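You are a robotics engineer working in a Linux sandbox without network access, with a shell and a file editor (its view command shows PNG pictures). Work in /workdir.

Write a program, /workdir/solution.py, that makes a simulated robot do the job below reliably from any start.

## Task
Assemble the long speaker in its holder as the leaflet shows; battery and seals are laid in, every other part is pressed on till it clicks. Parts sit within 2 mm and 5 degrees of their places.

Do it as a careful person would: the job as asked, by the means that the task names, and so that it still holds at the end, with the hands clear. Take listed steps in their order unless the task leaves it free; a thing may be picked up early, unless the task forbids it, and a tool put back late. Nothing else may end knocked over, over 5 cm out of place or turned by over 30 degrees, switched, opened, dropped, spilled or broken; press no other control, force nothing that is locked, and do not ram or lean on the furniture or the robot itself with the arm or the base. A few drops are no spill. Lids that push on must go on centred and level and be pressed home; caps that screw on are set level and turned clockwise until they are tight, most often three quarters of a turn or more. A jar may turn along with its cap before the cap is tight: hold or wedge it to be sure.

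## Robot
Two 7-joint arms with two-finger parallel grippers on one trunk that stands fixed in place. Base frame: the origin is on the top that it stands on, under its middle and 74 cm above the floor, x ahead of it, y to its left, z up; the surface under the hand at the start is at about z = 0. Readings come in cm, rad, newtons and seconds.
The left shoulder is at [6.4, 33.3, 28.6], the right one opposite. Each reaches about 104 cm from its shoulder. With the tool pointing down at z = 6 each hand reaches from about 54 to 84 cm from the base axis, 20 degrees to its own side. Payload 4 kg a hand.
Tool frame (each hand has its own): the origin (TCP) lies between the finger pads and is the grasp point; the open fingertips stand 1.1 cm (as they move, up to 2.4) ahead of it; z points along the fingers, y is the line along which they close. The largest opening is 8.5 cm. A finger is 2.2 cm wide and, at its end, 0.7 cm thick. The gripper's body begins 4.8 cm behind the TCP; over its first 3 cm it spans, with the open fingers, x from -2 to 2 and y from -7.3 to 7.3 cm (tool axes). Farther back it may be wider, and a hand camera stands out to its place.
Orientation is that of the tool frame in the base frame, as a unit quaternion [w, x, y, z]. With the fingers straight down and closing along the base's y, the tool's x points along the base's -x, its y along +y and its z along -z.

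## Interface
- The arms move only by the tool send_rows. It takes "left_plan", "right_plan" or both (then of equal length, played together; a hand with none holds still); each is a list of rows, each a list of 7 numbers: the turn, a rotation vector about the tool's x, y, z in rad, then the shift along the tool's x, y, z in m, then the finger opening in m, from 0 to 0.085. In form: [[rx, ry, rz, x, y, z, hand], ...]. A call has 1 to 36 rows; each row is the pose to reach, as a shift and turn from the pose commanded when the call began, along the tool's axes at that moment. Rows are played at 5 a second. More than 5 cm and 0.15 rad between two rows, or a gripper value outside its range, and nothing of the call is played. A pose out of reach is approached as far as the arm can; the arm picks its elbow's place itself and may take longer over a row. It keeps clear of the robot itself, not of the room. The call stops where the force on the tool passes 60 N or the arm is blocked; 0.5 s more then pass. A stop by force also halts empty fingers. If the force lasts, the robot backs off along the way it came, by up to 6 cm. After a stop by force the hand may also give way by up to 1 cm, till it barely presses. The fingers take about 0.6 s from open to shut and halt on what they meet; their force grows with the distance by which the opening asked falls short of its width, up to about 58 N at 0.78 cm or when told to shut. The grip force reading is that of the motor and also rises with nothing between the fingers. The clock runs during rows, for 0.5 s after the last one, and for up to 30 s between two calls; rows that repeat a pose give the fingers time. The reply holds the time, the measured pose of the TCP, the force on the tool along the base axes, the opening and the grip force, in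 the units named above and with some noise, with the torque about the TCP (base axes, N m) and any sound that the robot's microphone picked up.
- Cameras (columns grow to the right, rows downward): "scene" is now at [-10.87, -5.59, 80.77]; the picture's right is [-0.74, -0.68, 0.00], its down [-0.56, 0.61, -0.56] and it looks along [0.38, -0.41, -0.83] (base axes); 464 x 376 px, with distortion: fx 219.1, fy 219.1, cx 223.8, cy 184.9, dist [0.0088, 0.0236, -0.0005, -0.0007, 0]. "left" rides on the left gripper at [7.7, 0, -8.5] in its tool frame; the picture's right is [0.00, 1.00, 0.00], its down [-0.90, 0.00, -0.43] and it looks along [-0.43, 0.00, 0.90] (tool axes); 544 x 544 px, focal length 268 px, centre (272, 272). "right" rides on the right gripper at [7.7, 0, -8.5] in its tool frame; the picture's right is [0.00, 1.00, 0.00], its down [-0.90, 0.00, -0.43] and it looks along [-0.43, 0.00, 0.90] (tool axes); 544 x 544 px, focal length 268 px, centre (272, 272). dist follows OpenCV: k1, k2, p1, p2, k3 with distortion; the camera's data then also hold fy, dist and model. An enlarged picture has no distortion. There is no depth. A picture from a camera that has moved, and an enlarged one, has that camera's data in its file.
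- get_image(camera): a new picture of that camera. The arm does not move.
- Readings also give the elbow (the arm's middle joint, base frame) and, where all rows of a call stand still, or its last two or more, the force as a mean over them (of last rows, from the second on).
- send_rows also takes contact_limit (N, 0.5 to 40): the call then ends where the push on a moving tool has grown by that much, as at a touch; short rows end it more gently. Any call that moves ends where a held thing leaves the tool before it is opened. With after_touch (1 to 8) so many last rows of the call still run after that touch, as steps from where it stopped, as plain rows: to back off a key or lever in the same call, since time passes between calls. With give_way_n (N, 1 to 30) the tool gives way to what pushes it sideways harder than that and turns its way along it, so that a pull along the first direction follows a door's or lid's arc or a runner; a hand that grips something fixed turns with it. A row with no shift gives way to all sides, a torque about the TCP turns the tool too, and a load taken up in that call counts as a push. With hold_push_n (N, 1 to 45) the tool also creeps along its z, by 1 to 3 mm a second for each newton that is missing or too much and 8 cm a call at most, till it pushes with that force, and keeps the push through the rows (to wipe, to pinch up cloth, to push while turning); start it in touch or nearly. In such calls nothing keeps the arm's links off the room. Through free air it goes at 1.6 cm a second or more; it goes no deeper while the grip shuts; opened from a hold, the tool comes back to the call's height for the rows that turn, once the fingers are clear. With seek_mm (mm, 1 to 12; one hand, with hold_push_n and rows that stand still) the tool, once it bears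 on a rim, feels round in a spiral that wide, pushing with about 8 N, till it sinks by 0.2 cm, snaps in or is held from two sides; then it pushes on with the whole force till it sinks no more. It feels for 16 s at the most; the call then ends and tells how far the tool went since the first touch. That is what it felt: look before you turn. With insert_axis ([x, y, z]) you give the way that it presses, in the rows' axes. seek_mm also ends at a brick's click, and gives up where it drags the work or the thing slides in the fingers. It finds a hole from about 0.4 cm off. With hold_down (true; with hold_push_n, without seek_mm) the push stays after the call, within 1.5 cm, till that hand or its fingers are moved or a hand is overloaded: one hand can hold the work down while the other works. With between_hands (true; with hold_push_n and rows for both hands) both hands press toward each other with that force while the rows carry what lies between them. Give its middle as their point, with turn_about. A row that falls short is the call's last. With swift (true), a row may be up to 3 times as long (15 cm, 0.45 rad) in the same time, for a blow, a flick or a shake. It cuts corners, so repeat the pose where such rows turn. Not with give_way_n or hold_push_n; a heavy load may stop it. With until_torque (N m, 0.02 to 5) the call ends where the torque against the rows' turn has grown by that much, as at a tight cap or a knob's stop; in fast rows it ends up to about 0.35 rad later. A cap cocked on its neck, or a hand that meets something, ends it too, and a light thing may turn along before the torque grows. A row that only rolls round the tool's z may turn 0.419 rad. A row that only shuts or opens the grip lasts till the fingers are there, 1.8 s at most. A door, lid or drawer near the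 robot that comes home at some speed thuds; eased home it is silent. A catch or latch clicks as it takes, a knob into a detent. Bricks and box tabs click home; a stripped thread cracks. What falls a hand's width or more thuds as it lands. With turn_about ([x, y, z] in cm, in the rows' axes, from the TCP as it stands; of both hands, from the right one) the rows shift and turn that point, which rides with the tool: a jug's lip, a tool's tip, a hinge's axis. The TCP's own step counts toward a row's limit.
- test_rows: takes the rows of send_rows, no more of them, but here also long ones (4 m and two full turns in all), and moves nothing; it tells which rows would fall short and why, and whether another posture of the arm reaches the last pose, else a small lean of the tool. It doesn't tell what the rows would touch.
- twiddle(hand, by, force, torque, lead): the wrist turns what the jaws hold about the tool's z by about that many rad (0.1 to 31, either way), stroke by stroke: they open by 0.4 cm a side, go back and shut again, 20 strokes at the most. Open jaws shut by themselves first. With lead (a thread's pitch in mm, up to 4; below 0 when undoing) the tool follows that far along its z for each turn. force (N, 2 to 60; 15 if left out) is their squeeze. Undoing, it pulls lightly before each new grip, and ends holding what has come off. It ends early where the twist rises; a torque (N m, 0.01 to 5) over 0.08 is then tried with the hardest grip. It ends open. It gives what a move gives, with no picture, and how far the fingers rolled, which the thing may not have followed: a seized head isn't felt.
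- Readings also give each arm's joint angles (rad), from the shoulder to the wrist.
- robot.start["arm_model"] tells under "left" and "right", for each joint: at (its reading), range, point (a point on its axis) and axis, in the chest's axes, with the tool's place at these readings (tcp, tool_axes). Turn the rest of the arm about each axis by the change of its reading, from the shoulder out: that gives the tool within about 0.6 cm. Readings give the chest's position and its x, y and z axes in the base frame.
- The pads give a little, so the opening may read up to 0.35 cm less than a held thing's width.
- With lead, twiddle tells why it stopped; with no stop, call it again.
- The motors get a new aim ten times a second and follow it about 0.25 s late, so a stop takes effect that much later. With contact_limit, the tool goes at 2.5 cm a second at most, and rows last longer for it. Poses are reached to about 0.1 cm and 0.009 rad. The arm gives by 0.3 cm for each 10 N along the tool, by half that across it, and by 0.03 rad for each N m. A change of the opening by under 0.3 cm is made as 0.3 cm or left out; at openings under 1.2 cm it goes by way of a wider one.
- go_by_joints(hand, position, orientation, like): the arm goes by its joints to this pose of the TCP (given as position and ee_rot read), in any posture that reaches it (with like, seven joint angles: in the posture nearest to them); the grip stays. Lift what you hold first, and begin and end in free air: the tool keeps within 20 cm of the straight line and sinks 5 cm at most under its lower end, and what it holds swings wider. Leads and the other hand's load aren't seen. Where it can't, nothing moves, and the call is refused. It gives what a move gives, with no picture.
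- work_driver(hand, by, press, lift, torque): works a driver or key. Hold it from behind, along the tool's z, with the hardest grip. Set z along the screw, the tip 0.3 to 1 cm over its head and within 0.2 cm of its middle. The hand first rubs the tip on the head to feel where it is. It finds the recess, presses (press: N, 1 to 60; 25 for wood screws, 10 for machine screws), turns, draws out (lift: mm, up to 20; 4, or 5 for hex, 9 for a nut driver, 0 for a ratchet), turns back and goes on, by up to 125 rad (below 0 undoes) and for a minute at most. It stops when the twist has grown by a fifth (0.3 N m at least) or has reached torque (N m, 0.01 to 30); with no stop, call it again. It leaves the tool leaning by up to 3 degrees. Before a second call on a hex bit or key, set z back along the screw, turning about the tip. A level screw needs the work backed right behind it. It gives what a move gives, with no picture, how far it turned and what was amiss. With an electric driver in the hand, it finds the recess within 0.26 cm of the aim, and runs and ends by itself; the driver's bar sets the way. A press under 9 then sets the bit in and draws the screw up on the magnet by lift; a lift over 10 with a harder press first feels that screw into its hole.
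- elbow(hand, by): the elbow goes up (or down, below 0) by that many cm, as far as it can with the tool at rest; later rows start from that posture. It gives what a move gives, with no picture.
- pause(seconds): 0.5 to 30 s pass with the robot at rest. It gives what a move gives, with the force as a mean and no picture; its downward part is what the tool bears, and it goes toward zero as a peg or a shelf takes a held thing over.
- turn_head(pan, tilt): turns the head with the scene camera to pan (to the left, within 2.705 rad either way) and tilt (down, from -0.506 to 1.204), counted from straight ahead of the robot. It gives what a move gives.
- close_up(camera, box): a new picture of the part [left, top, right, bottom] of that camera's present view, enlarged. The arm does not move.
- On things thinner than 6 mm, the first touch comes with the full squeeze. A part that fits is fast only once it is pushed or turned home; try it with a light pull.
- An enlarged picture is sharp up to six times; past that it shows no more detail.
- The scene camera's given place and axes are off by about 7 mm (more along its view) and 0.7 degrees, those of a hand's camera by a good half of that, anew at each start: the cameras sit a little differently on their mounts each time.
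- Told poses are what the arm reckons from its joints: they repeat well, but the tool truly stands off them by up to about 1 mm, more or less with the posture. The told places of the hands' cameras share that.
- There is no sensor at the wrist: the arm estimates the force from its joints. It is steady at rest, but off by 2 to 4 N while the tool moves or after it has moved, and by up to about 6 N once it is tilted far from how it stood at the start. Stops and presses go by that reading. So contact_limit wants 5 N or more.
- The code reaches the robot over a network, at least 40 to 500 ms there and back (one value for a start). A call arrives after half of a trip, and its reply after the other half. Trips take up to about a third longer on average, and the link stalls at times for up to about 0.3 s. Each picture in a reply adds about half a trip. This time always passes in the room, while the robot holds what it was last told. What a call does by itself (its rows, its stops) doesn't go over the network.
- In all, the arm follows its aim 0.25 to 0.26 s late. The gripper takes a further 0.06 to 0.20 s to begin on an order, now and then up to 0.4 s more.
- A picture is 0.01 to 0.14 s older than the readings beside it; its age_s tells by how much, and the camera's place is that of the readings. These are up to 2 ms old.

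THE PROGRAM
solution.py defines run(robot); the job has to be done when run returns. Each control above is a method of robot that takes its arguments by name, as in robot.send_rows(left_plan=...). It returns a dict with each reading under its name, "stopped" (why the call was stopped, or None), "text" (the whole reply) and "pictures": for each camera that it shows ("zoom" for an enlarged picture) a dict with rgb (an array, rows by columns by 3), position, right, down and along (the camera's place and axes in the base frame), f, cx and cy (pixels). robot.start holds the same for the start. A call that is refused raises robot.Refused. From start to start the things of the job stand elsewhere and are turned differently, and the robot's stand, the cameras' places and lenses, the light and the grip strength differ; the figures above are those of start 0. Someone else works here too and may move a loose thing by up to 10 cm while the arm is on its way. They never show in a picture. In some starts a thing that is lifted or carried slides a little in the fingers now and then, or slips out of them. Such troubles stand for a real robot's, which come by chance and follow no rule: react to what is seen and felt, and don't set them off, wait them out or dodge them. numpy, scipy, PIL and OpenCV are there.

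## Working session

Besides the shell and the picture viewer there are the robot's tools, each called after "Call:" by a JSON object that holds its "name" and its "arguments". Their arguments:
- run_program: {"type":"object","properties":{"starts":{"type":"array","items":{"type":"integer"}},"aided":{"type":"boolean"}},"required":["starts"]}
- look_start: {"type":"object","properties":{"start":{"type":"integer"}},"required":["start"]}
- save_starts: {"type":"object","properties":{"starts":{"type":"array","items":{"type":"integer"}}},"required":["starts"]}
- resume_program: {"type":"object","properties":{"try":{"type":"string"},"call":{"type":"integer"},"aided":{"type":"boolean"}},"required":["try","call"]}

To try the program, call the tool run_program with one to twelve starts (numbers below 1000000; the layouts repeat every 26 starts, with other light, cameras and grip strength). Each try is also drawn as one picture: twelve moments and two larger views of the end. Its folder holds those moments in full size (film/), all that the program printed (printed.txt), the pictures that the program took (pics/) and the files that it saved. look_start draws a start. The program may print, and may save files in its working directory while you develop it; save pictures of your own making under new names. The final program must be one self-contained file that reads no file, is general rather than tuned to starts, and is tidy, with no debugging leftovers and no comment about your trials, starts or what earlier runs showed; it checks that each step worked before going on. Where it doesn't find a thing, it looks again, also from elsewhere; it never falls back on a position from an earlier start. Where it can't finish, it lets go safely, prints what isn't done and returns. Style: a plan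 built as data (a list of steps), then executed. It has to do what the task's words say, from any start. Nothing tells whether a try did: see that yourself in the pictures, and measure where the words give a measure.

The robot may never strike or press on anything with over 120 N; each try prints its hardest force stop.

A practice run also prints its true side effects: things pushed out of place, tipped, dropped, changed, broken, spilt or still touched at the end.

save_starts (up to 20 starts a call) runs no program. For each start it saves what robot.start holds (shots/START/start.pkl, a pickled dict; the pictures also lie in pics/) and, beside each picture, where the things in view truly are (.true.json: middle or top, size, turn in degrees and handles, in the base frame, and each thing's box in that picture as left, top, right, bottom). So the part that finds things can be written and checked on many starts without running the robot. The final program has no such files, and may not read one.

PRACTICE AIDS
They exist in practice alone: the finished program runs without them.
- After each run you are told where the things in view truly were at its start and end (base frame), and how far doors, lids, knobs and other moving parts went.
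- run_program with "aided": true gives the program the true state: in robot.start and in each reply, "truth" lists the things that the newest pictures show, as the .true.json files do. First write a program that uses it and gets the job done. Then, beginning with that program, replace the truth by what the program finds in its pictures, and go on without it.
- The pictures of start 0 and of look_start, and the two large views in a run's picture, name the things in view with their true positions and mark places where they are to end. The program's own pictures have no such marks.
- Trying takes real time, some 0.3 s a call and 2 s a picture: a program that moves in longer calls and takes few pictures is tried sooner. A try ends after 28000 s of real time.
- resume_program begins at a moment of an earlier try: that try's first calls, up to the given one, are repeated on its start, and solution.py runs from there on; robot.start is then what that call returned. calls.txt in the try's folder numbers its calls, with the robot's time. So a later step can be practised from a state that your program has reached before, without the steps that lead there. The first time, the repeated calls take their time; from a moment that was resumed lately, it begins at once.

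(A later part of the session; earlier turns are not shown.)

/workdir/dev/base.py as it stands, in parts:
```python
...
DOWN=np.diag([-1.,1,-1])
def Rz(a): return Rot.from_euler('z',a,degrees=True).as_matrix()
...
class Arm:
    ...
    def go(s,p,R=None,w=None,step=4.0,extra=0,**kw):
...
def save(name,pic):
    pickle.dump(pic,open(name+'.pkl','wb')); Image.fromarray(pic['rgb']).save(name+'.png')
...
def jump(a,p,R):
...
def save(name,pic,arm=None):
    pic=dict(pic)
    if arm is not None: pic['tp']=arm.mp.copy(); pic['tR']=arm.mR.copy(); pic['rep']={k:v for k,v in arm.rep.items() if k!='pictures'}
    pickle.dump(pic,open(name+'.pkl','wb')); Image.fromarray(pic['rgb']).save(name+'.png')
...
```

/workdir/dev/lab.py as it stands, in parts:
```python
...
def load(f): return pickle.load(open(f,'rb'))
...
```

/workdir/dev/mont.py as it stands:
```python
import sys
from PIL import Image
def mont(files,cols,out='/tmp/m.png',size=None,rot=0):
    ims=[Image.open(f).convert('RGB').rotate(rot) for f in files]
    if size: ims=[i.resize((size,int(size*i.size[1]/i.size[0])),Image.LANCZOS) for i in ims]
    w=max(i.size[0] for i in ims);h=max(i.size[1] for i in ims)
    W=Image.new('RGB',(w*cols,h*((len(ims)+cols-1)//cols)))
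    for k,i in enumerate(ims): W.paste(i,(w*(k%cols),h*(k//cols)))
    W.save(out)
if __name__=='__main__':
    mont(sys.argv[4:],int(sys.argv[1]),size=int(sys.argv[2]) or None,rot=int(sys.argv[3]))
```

View /tmp/m.png

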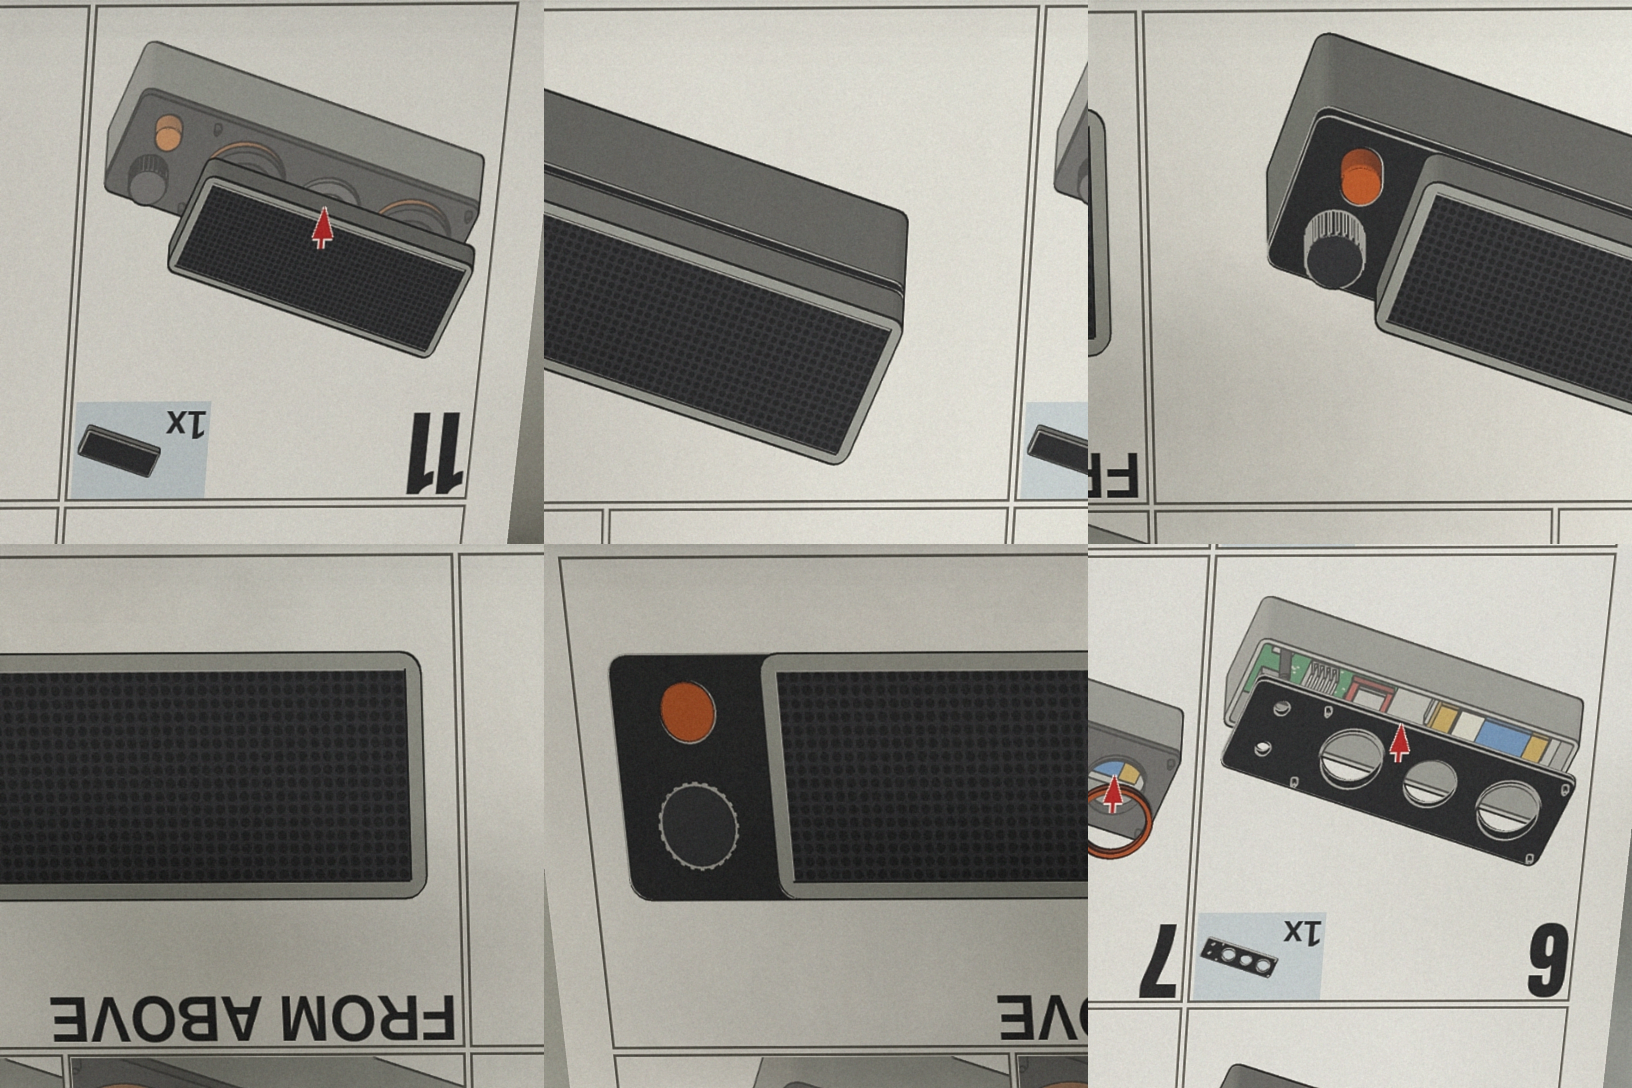

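```bash
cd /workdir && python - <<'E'
import pickle,json,glob,numpy as np
for s in range(26):
    st=pickle.load(open(f'shots/{s}/start.pkl','rb'))
    T={}
    for f in glob.glob(f'shots/{s}/pics/*.true.json'):
        d=json.load(open(f))
        d=d if isinstance(d,list) else d.get('things',d)
        for t in d: T.setdefault(t['name'],t)
    sh=T.get('long grey shell')
    print(s,st['left_position'],st['right_position'],st['head pan, tilt'],np.round(st['pictures']['scene']['position']), sh and (sh.get('middle')))
print(json.dumps(d[0]))
print({k:(v if k not in('pictures','text') else '') for k,v in st.items()})
E
```

```text
0 [45.22, -8.35, 25.05] [6.17, -67.64, 35.76] [-0.829, 0.974] [-11.  -6.  81.] None
1 [45.97, -1.75, 36.09] [6.29, -67.64, 34.8] [-0.716, 0.833] [-10.  -6.  82.] None
2 [45.89, -2.59, 36.1] [44.11, -55.36, 32.94] [-1.026, 1.002] [-12.  -6.  81.] None
3 [45.83, -3.55, 36.14] [6.45, -80.18, 30.92] [-0.984, 0.888] [-11.  -7.  81.] None
4 [37.42, -3.81, 27.08] [6.23, -67.69, 32.64] [-0.719, 0.845] [-10.  -6.  82.] None
5 [53.86, -6.96, 32.99] [41.69, -46.82, 26.97] [-0.492, 1.18] [-11.  -3.  79.] None
6 [45.97, 1.14, 36.18] [41.87, -34.69, 33.16] [-0.688, 1.056] [-11.  -4.  80.] None
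7 [45.72, -4.77, 36.11] [6.56, -80.28, 31.22] [-0.897, 0.88] [-11.  -6.  82.] None
8 [53.62, -8.61, 28.82] [40.98, -62.13, 34.14] [-0.349, 1.093] [-10.  -2.  80.] None
9 [36.94, -7.26, 36.08] [6.93, -80.54, 29.36] [-0.846, 1.061] [-11.  -5.  80.] None
10 [37.21, -5.74, 27.87] [48.23, -50.97, 26.23] [-0.679, 1.122] [-11.  -4.  80.] None
11 [53.57, -9.07, 27.8] [36.86, -50.73, 34.45] [-0.695, 1.103] [-11.  -4.  80.] None
12 [45.81, -3.9, 36.12] [6.52, -80.16, 29.95] [-0.869, 0.911] [-11.  -6.  81.] None
13 [54.1, -5.09, 30.83] [6.41, -80.12, 28.53] [-1.077, 0.834] [-12.  -7.  82.] None
14 [45.95, -1.07, 36.06] [6.29, -67.71, 32.47] [-0.759, 0.895] [-10.  -6.  81.] None
15 [45.92, -2.35, 36.09] [42.37, -50.65, 26.76] [-0.724, 0.789] [-9. -6. 82.] None
16 [39.12, 49.0, 35.72] [37.35, 4.25, 29.6] [-0.068, 1.25] [-11.  -0.  79.] None
17 [37.43, -3.85, 25.89] [6.45, -80.24, 30.6] [-0.74, 0.963] [-10.  -5.  81.] None
18 [45.84, -3.68, 36.11] [51.45, -57.22, 25.45] [-0.585, 0.967] [-10.  -4.  81.] None
19 [37.42, -3.95, 27.92] [47.17, -55.44, 29.95] [-0.653, 1.072] [-11.  -4.  80.] None
20 [45.9, -2.29, 36.08] [42.95, -61.79, 25.48] [-0.634, 1.115] [-11.  -4.  80.] None
21 [47.06, 27.05, 27.27] [43.92, -13.57, 26.61] [0.195, 1.075] [-9.  1. 80.] None
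22 [45.93, -2.32, 36.08] [16.83, -66.27, 34.74] [-0.902, 1.028] [-12.  -6.  80.] None
23 [36.86, -7.13, 36.0] [6.21, -67.67, 35.38] [-1.105, 0.997] [-13.  -7.  81.] None
24 [37.41, -3.32, 27.97] [6.53, -80.13, 29.29] [-0.892, 0.955] [-11.  -6.  81.] None
25 [45.17, -8.66, 27.94] [44.12, -60.97, 26.59] [-0.927, 0.976] [-11.  -6.  81.] None
{"name": "battery pack", "centre": [21.9, -19.3, 0.8], "size": [6.4, 2.2, 1.6], "yaw": 97.0, "tilt": 0, "foot_top_z": [0.0, 1.6]}
{'stopped': None, 'text': '', 'clock': 0.0, 'left_position': [45.17, -8.66, 27.94], 'left_ee_rot': [0.0, 0.0, 1.0, 0.0], 'left_wrist_force': [0.0, 0.0, 0.1], 'left_moment': [0.01, 0.01, -0.01], 'left_width': 8.51, 'left_grip_force': 0.0, 'left_joint angles': [0.89, 0.661, 0.164, 1.005, -0.101, 1.482, 2.389], 'left_elbow': [22.7, 13.2, 61.7], 'right_position': [44.12, -60.97, 26.59], 'right_ee_rot': [0.001, -0.001, 1.0, -0.001], 'right_wrist_force': [0.1, 0.0, 0.1], 'right_moment': [0.01, 0.01, 0.01], 'right_width': 8.51, 'right_grip_force': 0.0, 'right_joint angles': [-0.398, 0.429, 0.363, 1.464, -0.155, 1.276, -2.367], 'right_elbow': [22.09, -40.4, 66.7], 'chest position': [0.01, 0.0, 28.57], 'chest axes': [[1.0, 0.0004, 0.0], [-0.0004, 1.0, 0.0], [0.0, 0.0, 1.0]], 'head pan, tilt': [-0.927, 0.976], 'pictures': '', 'arm_model': {'left': {'at': [0.89029, 0.66096, 0.16424, 1.00479, -0.10071, 1.48248, 2.39005], 'range': [[-3.05433, 3.05433], [-2.19911, 2.19911], [-3.05433, 3.05433], [0.03491, 2.53073], [-3.05433, 3.05433], [-2.04204, 2.04204], [-3.05433, 3.05433]], 'point': [[6.0, 33.0, -12.83], [6.42, 33.34, 0.0], [15.04, 23.7, 16.61], [22.73, 13.2, 33.15], [37.46, -1.43, 31.26], [45.16, -8.65, 30.33], [45.16, -8.66, 13.58]], 'axis': [[0.0, 0.0, -1.0], [0.7773, 0.6292, 0.0], [0.3862, -0.4771, 0.7894], [0.6856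, 0.721, 0.1003], [0.7279, -0.68, -0.0879], [0.6827, 0.7307, 0.0002], [0.0003, 0.0, -1.0]], 'slides': [False, False, False, False, False, False, False], 'tcp': [45.16, -8.66, -0.62], 'tool_axes': [[-1.0, -0.0002, -0.0003], [-0.0002, 1.0, 0.0], [0.0003, 0.0, -1.0]]}, 'right': {'at': [-0.39706, 0.42918, 0.3632, 1.46346, -0.15481, 1.27531, -2.36579], 'range': [[-3.05433, 3.05433], [-2.19911, 2.19911], [-3.05433, 3.05433], [0.03491, 2.53073], [-3.05433, 3.05433], [-2.04204, 2.04204], [-3.05433, 3.05433]], 'point': [[6.0, -33.0, -12.83], [5.79, -33.5, 0.0], [13.62, -37.47, 19.13], [22.11, -40.39, 38.17], [36.78, -53.88, 32.04], [44.04, -60.96, 28.98], [44.07, -60.97, 12.23]], 'axis': [[0.0, 0.0, 1.0], [0.3868, 0.9222, 0.0], [-0.3837, 0.1609, -0.9093], [0.6595, 0.7371, -0.1478], [-0.6838, 0.6698, 0.2894], [0.6997, 0.7144, -0.0002], [-0.0012, 0.0015, 1.0]], 'slides': [False, False, False, False, False, False, False], 'tcp': [44.09, -60.99, -1.97], 'tool_axes': [[-1.0, -0.0007, -0.0012], [-0.0007, 1.0, -0.0015], [0.0012, -0.0015, -1.0]]}}}
```

```bash
cd /workdir && python dev/mont.py 4 0 0 shots/{1,2,3,5,8,12,15,19,22,23,24,25}/pics/000_scene.png
```

```text
(no output)
```

View /tmp/m.png

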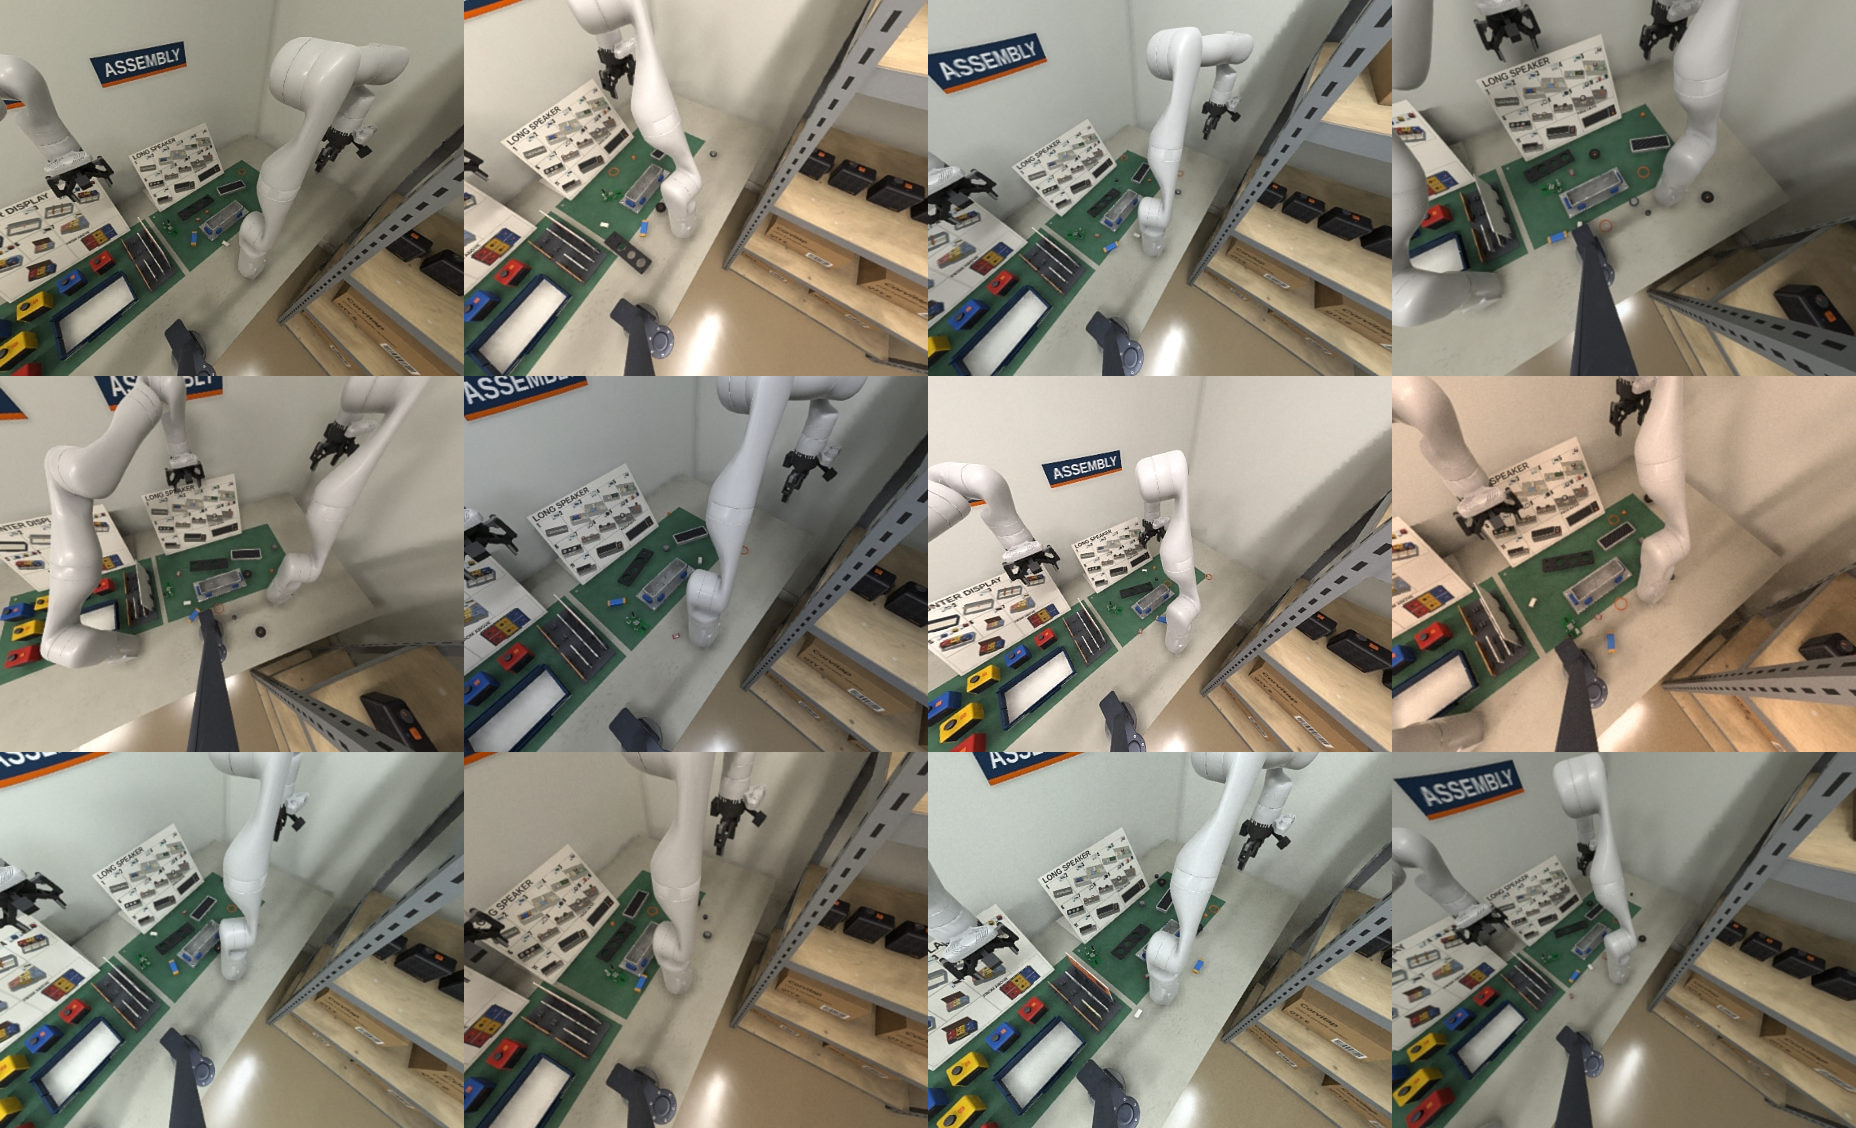

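```bash
cd /workdir && cat > dev/e1.py <<'E'
def run(robot):
    a=Arm(robot,'right')
    R=Rz(90)@DOWN; p=np.array([19,12.,14.])
    jump(a,p+[0,0,8],R); a.go(p)
    tip=lambda w:-3.3+np.sqrt(33.05-(w/2-.57)**2)
    for w in (1.3,1.8,2.2,2.6,3.0,3.4,3.8):
        a.go([19,13.5,8.],R,w=w/100,extra=3)
        r=a.go([19,13.5,2.],R,step=.3,contact_limit=6)
        ww=r['right_width']
        print(w,ww,r['right_position'],'tipz',round(r['right_position'][2]-tip(ww),2),r['right_wrist_force'],r['stopped'])
    a.go([19,13.5,10.],R,w=0,extra=3)
    r=a.go([19,13.5,2.],R,step=.3,contact_limit=6); print(r['text'])
    a.go([19,13.5,10.],R,w=0,extra=3)
    r=a.go([19,13.5,6.],R); r=a.go([19,13.5,6.],R,extra=12,hold_push_n=20); print(r['text'])
    r=a.go([19,13.5,10.],R); print(r['text'])
E
cat dev/base.py dev/e1.py > solution.py
```

```text
(no output)
```

Call:
{"name": "run_program", "arguments": {"starts": [16], "aided": true}}

```text
start 16: the program ran to its end; ended at 57 s after 22 calls; force stops 0; side effects: none; picture: runs/011_start16/film.png
truly, at the start (base frame, cm): battery pack middle [4.3, 21.7, 0.8], turned -176.0 degrees; orange seal middle [23.1, -17.0, 0.2], turned 167.0 degrees; orange seal middle [18.6, -31.1, 0.2], turned 177.0 degrees; white battery clip middle [18.9, 26.0, 0.7], turned -34.0 degrees; circuit board middle [7.9, 9.9, 2.2], turned -152.0 degrees; red wireless module middle [10.5, 21.9, 0.5], turned -153.0 degrees; black baffle middle [28.0, 23.6, 0.9], turned -80.0 degrees; bar driver middle [-4.6, -10.5, 1.3], turned 37.0 degrees; bar driver middle [4.1, -14.9, 1.3], turned 136.0 degrees; silver bass disc middle [12.9, -10.5, 0.8], turned -4.0 degrees; ribbed volume knob middle [37.1, -22.3, 0.8], turned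 103.0 degrees; orange power button middle [31.9, 8.0, 0.6], turned 32.0 degrees; long grille middle [31.4, -3.9, 0.8], turned -118.0 degrees; leaflet middle [51.9, 14.4, 13.3], turned -90.0 degrees; header card middle [26.5, 41.2, 7.4], turned -180.0 degrees; long grey shell middle [19.0, 10.0, 2.8], turned -90.0 degrees
truly, at the end (base frame, cm): battery pack middle [4.3, 21.7, 0.8], turned -176.0 degrees; orange seal middle [23.1, -17.0, 0.2], turned 167.0 degrees; orange seal middle [18.6, -31.1, 0.2], turned 177.0 degrees; white battery clip middle [18.9, 26.0, 0.7], turned -34.0 degrees; circuit board middle [7.9, 9.9, 2.2], turned -152.0 degrees; red wireless module middle [10.5, 21.9, 0.5], turned -153.0 degrees; black baffle middle [28.0, 23.6, 0.9], turned -80.0 degrees; bar driver middle [-4.6, -10.5, 1.3], turned 37.0 degrees; bar driver middle [4.1, -14.9, 1.3], turned 136.0 degrees; silver bass disc middle [12.9, -10.5, 0.8], turned -4.0 degrees; orange power button middle [31.9, 8.0, 0.6], turned 32.0 degrees; long grille middle [31.4, -3.9, 0.8], turned -118.0 degrees; long grey shell middle [19.0, 10.7, 3.7], turned -90.0 degrees; header card middle [26.5, 41.2, 7.4], turned -180.0 degrees; leaflet middle [51.9, 14.4, 13.3], turned -90.0 degrees; long divider middle [26.5, 44.4, 2.1], turned -180.0 degrees
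-0.04, -0.05, 0.0]
left_width: 8.52
left_grip_force: 0.2
left_joint angles: [-0.021, 0.131, 0.506, 1.569, -0.063, 1.456, -2.609]
left_elbow: [11.8, 33.71, 70.31]
right_position: [19.01, 13.45, 5.46]
right_ee_rot: [0.001, -0.707, 0.707, 0.002]
right_wrist_force: [0.9, 0.3, 1.0]
right_moment: [-0.19, 0.16, 0.03]
right_width: 0.0
right_grip_force: 32.4
right_joint angles: [1.395, 0.719, 0.157, 1.719, -0.162, 0.714, -2.724]
right_elbow: [11.42, -5.79, 60.21]
right joints allow a turn about the tool's z of: [0.873, -6.283]
chest position: [-0.02, 0.01, 28.58]
chest axes: [[1.0, 0.0, 0.0], [0.0, 1.0, 0.0], [0.0, 0.0, 1.0]]
head pan, tilt: [-0.068, 1.25]
stopped in row 18 (right hand): the force on the tool changed by as much as was asked; the commanded pose now lies on the row's line, as far along as the tool got
clock: 55.8
left_position: [39.12, 49.0, 35.73]
left_ee_rot: [0.001, 0.001, 1.0, 0.001]
left_wrist_force: [-0.2, 0.3, -0.3]
left_mean force: [-0.18, 0.21, -0.26]
left_moment: [-0.03, -0.04, 0.0]
left_width: 8.52
left_grip_force: 0.1
left_joint angles: [-0.021, 0.131, 0.506, 1.569, -0.063, 1.456, -2.609]
left_elbow: [11.8, 33.71, 70.31]
right_position: [19.01, 13.52, 5.4]
right_ee_rot: [-0.002, -0.707, 0.707, -0.001]
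right_wrist_force: [-2.5, -6.2, 20.7]
right_mean force: [-2.13, -5.32, 17.23]
right_moment: [-0.42, 0.05, 0.05]
right_width: 0.0
right_grip_force: 32.7
right_joint angles: [1.405, 0.726, 0.171, 1.707, -0.169, 0.728, -2.719]
right_elbow: [11.2, -5.51, 60.0]
right joints allow a turn about the tool's z of: [0.873, -6.283]
chest position: [-0.02, 0.01, 28.58]
chest axes: [[1.0, 0.0, 0.0001], [0.0, 1.0, 0.0001], [-0.0001, -0.0001, 1.0]]
head pan, tilt: [-0.068, 1.25]
clock: 56.7
left_position: [39.12, 49.0, 35.72]
left_ee_rot: [0.0, 0.001, 1.0, 0.001]
left_wrist_force: [-0.3, 0.2, -0.2]
left_moment: [-0.03, -0.06, 0.01]
left_width: 8.52
left_grip_force: 0.0
left_joint angles: [-0.021, 0.131, 0.506, 1.569, -0.063, 1.457, -2.609]
left_elbow: [11.8, 33.71, 70.31]
right_position: [18.98, 13.48, 8.34]
right_ee_rot: [0.001, 0.707, -0.707, -0.001]
right_wrist_force: [0.9, 0.2, -1.1]
right_moment: [-0.08, 0.16, 0.02]
right_width: 0.0
right_grip_force: 32.9
right_joint angles: [1.414, 0.67, 0.185, 1.695, -0.164, 0.791, -2.724]
right_elbow: [10.59, -7.2, 61.49]
right joints allow a turn about the tool's z of: [0.873, -6.283]
chest position: [-0.02, 0.01, 28.58]
chest axes: [[1.0, 0.0, 0.0], [0.0, 1.0, 0.0], [0.0, 0.0, 1.0]]
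head pan, tilt: [-0.068, 1.25]
```

```bash
cd /workdir && head -12 runs/011_start16/printed.txt | cut -c1-250
```

```text
jump [19. 12. 22.] [ 0.04 -0.02  0.03] [-0.001 -0.004  0.003] [ 1.29  0.45 -0.    1.56 -0.    1.13 -2.86] [1.314, 0.452, 0.038, 1.559, -0.014, 1.131, -2.843] 15.6 None 5.7
1.3 1.32 [19.01, 13.53, 4.38] tipz 1.93 [0.7, 0.0, 0.6] stopped in row 15 (right hand): the force on the tool changed by as much as was asked; the commanded pose now lies on the row's line, as far along as the tool got
1.8 1.84 [19.01, 13.46, 4.39] tipz 1.95 [0.5, -1.0, 0.2] stopped in row 14 (right hand): the force on the tool changed by as much as was asked; the commanded pose now lies on the row's line, as far along as the tool got
2.2 2.24 [18.99, 13.49, 4.37] tipz 1.95 [0.7, -0.9, 0.2] stopped in row 15 (right hand): the force on the tool changed by as much as was asked; the commanded pose now lies on the row's line, as far along as the tool got
2.6 2.6 [18.99, 13.5, 7.9] tipz 5.5 [0.4, -0.1, -1.7] stopped in row 2 (right hand): the force on the tool changed by as much as was asked; the commanded pose now lies on the row's line, as far along as the tool got
3.0 3.0 [18.99, 13.53, 8.07] tipz 5.7 [0.6, -0.8, -0.9] stopped in row 3 (right hand): the force on the tool changed by as much as was asked; the commanded pose now lies on the row's line, as far along as the tool got
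3.4 3.4 [18.97, 13.47, 7.87] tipz 5.53 [0.9, 0.2, 0.9] stopped in row 3 (right hand): the force on the tool changed by as much as was asked; the commanded pose now lies on the row's line, as far along as the tool got
3.8 3.76 [19.02, 13.56, 7.84] tipz 5.54 [-0.9, 0.4, 0.4] stopped in row 3 (right hand): the force on the tool changed by as much as was asked; the commanded pose now lies on the row's line, as far along as the tool got
clock: 49.8
left_position: [39.12, 49.0, 35.72]
left_ee_rot: [0.001, 0.001, 1.0, 0.001]
left_wrist_force: [-0.2, 0.2, -0.2]
```

View /workdir/runs/011_start16/film.png

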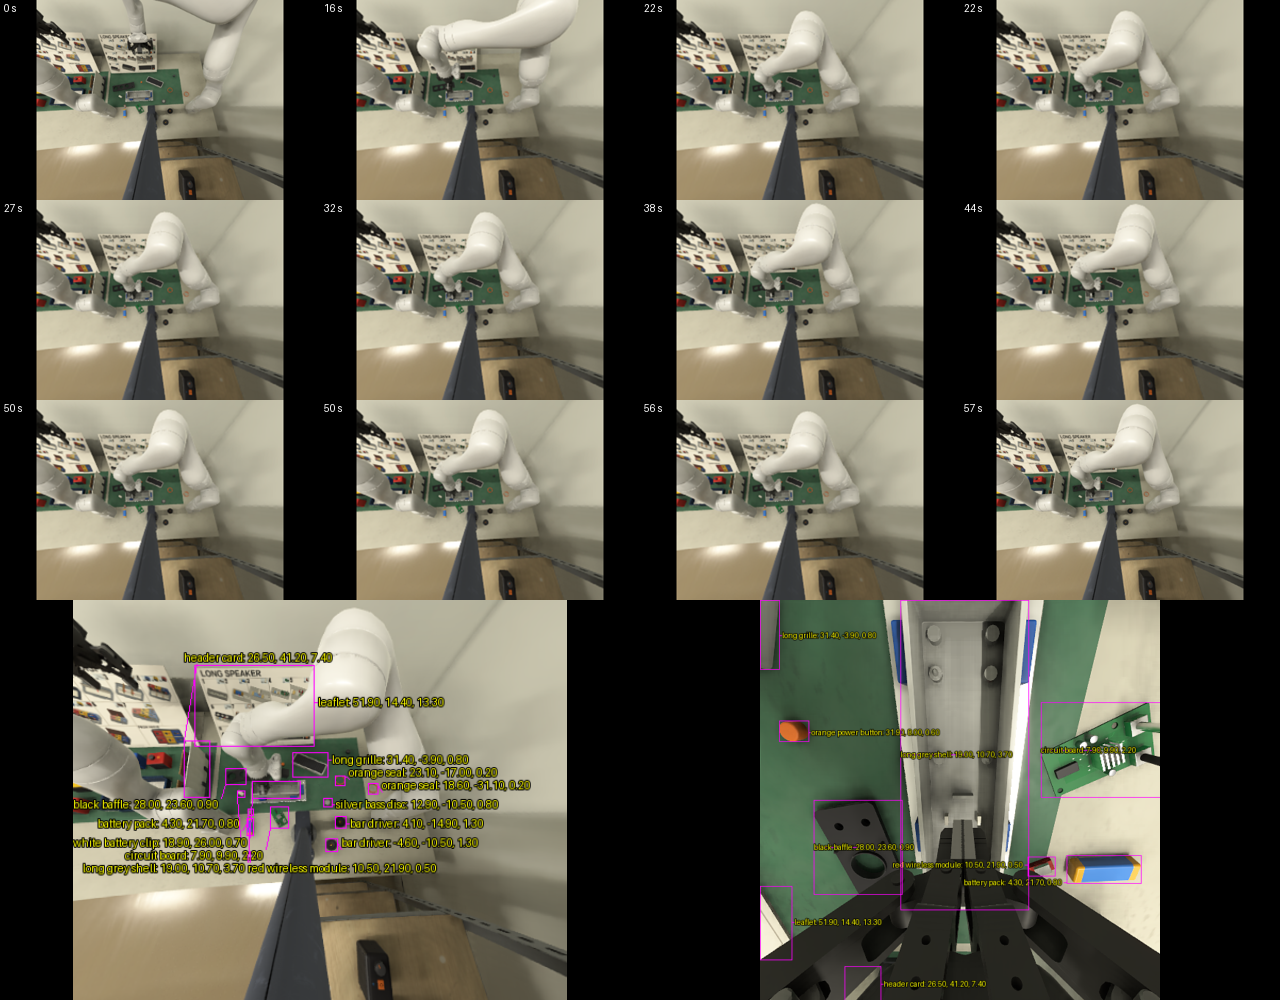

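```bash
cd /workdir
python - <<'E'
import sys; sys.path.insert(0,'dev')
from mont import mont
mont(['runs/006_start16/F%d.png'%i for i in range(4)]+['runs/009_start12/%s.png'%n for n in ('driver_side','disc_side','knob_side','button_side','driver_hand','disc_hand','knob_hand','baffle_hand')],4,size=450)
E
cat dev/cal5.py
```

```text
from lab import *
cal=load('/workdir/dev/cal16.pkl'); R='/workdir/runs/007_start16/'
def fit(name,xyyaw,geo,shape,sigs=(.15,.1,.07,.05,.03,.02,.015),fixed=(),show=(0,1),round_=False):
    views=[load(f) for f in sorted(glob.glob(R+name+'?.pkl'))]
    par=dict(geo); vk=[k for g in range(len(views)) for k in K6(f'_{g}')[:3]]
    for k in vk+['sx','sy','sz','sc']: par[k]=0.
    pr={k:.02 for k in vk}
    def build(p):
        sh=shape(p); T=flat_pose(*xyyaw[:2],0,np.radians(xyyaw[2]))@P6(p,'s')
        return lambda k:(campose(views[k])@P6(cal,'c')@P6(p,f'_{k}'),[(sh,T)])
    print(name,end=' ')
    pf=['sx','sy','sz']+([] if round_ else ['sc'])
    par=bundle(views,build,par,pf,sigs=(.15,.1,.1),verbose=False)
    par=bundle(views,build,par,[k for k in geo if k not in fixed]+pf+vk,sigs=sigs,prior=pr)
    b=build(par); return [overlay(views[k],*b(k),f'/tmp/o{name}{k}.png') for k in show if k<len(views)]
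o=[]
o+=fit('board',(7.98,9.95,-152.4),dict(L=8.2,W=4.4,t=.16,h1=-3.55,h2=1.65,hv=1.7,hd=.48,su=-2.65,sl=1.8,sw=.8,sz_=.6,ku=.22,kl=1.6,kw=1.6,kz=1.6,ft=.19,pu=2.85,pv=1.15,pv2=-1.45,pw=1.2,pz=.9,sd=.6,s1=4.4,s2=4.2,cd=.55,c1u=-1.18,c1v=1.62,c2u=-.39,c2v=1.72,c3u=.42,c3v=-1.68,ch=.9),
 lambda p:Shape(.08,Block(0,0,p['L'],p['W'],0,p['t'],holes=(rod(p['h1'],-p['hv'],p['hd'],0,p['t'],edges='top'),rod(p['h2'],p['hv'],p['hd'],0,p['t'],edges='top'))),
   Block(p['su'],0,p['sl'],p['sw'],p['t'],p['sz_']),*[Block(p['ku']+i*(p['kl']-p['ft'])/4,0,p['ft'],p['kw'],p['t'],p['kz'],edges='top') for i in range(-2,3)],
   *[Block(p['pu'],p[s],p['pw'],p['pw'],p['t'],p['pz'],edges='top') for s in ('pv','pv2')],rod(p['pu'],p['pv'],p['sd'],p['pz'],p['s1'],.1,edges='side top'),rod(p['pu'],p['pv2'],p['sd'],p['pz'],p['s2'],.1,edges='side top'),
   *[rod(p[f'c{i}u'],p[f'c{i}v'],p['cd'],p['t'],p['ch'],edges='top') for i in (1,2,3)]),show=(0,1,2),fixed=('L','W','t'),sigs=(.07,.05,.03,.02,.015,.015))
o+=fit('baffle',(28,23.6,-80),dict(L=19,W=5.6,r=.5,z0=.7,z1=1.1,d1=-6.6,d2=-1.9,d3=2.8,D=3.3,Dc=3.6,zc=1.35,Dm=2.8,su=7.6,sv=1.15,sv2=-1.45,sd=.8,g1=-9.,g2=5.2,gv=2.3,gd=.32,gz=1.7),
 lambda p:Shape(.1,Block(0,0,p['L'],p['W'],p['z0'],p['z1'],p['r'],holes=(rod(p['d1'],0,p['D'],p['z0'],p['z1'],edges='foot'),rod(p['d3'],0,p['D'],p['z0'],p['z1'],edges='foot'),rod(p['d2'],0,p['Dm'],p['z0'],p['z1']),rod(p['su'],p['sv'],p['sd'],p['z0'],p['z1']),rod(p['su'],p['sv2'],p['sd'],p['z0'],p['z1']))),
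   *[rod(p[k],0,p['Dc'],p['z1'],p['zc'],holes=(rod(p[k],0,p['D'],p['z1'],p['zc'],edges='top'),)) for k in ('d1','d3')],*[rod(p[k],s*p['gv'],p['gd'],p['z1'],p['gz'],.08) for k in ('g1','g2') for s in (1,-1)]),show=(1,2,3),fixed=('L','W','gz'),sigs=(.07,.05,.03,.02,.015,.015))Traceback (most recent call last):
  File "<stdin>", line 3, in <module>
  File "/workdir/dev/mont.py", line 4, in mont
    ims=[Image.open(f).convert('RGB').rotate(rot) for f in files]
         ~~~~~~~~~~^^^
    fp = builtins.open(filename, "rb")
FileNotFoundError: [Errno 2] No such file or directory: 'runs/009_start12/knob_side.png'
```

View /tmp/m.png

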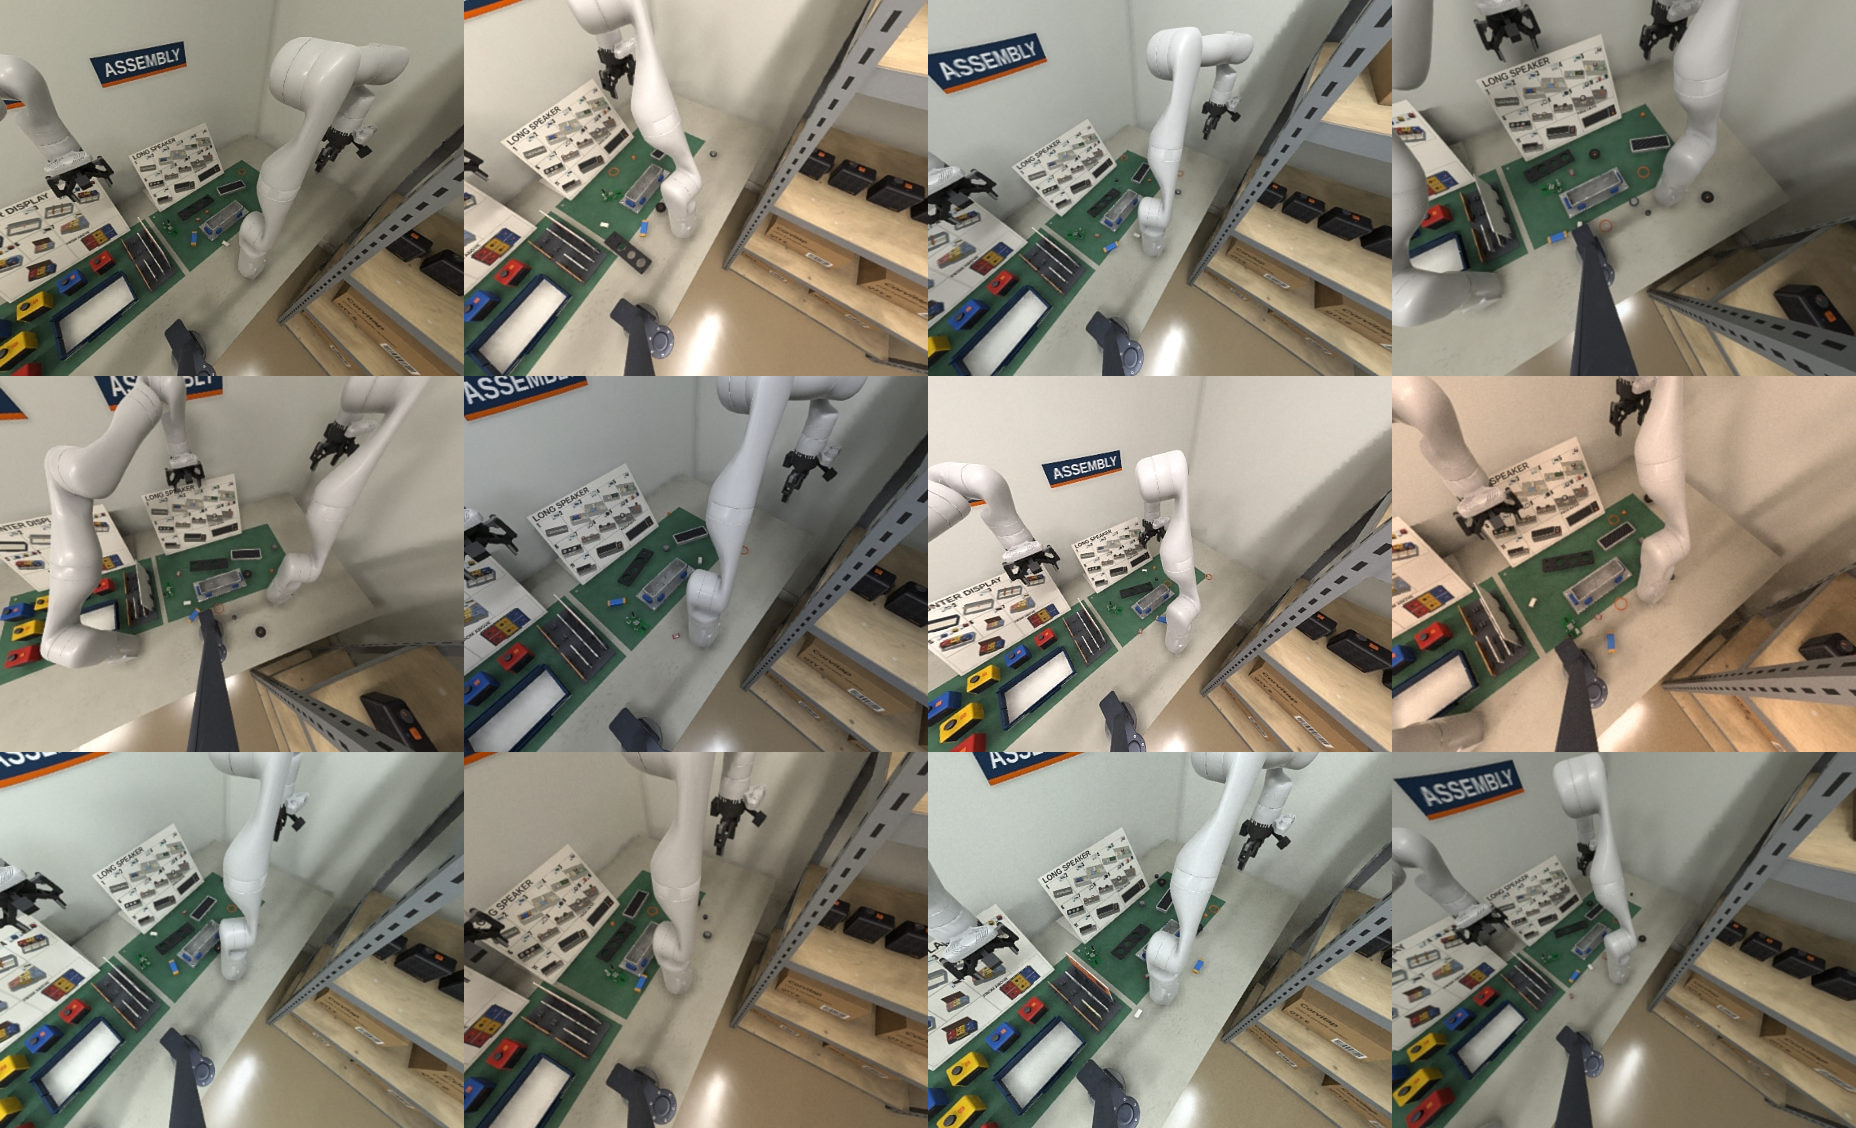

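```bash
cd /workdir && python - <<'E'
import sys; sys.path.insert(0,'dev')
from mont import mont
from PIL import Image
mont(['runs/006_start16/F%d.png'%i for i in range(4)]+['runs/009_start12/%s.png'%n for n in ('driver_side','disc_side')]+['runs/008_start12/knob_side.png','runs/009_start12/button_side.png']+['runs/009_start12/%s.png'%n for n in ('driver_hand','disc_hand','button_hand','baffle_hand')],4,size=420)
im=Image.open('/tmp/m.png').point(lambda v:255*(v/255)**.65); im.save('/tmp/m.png')
E
```

```text
(no output)
```

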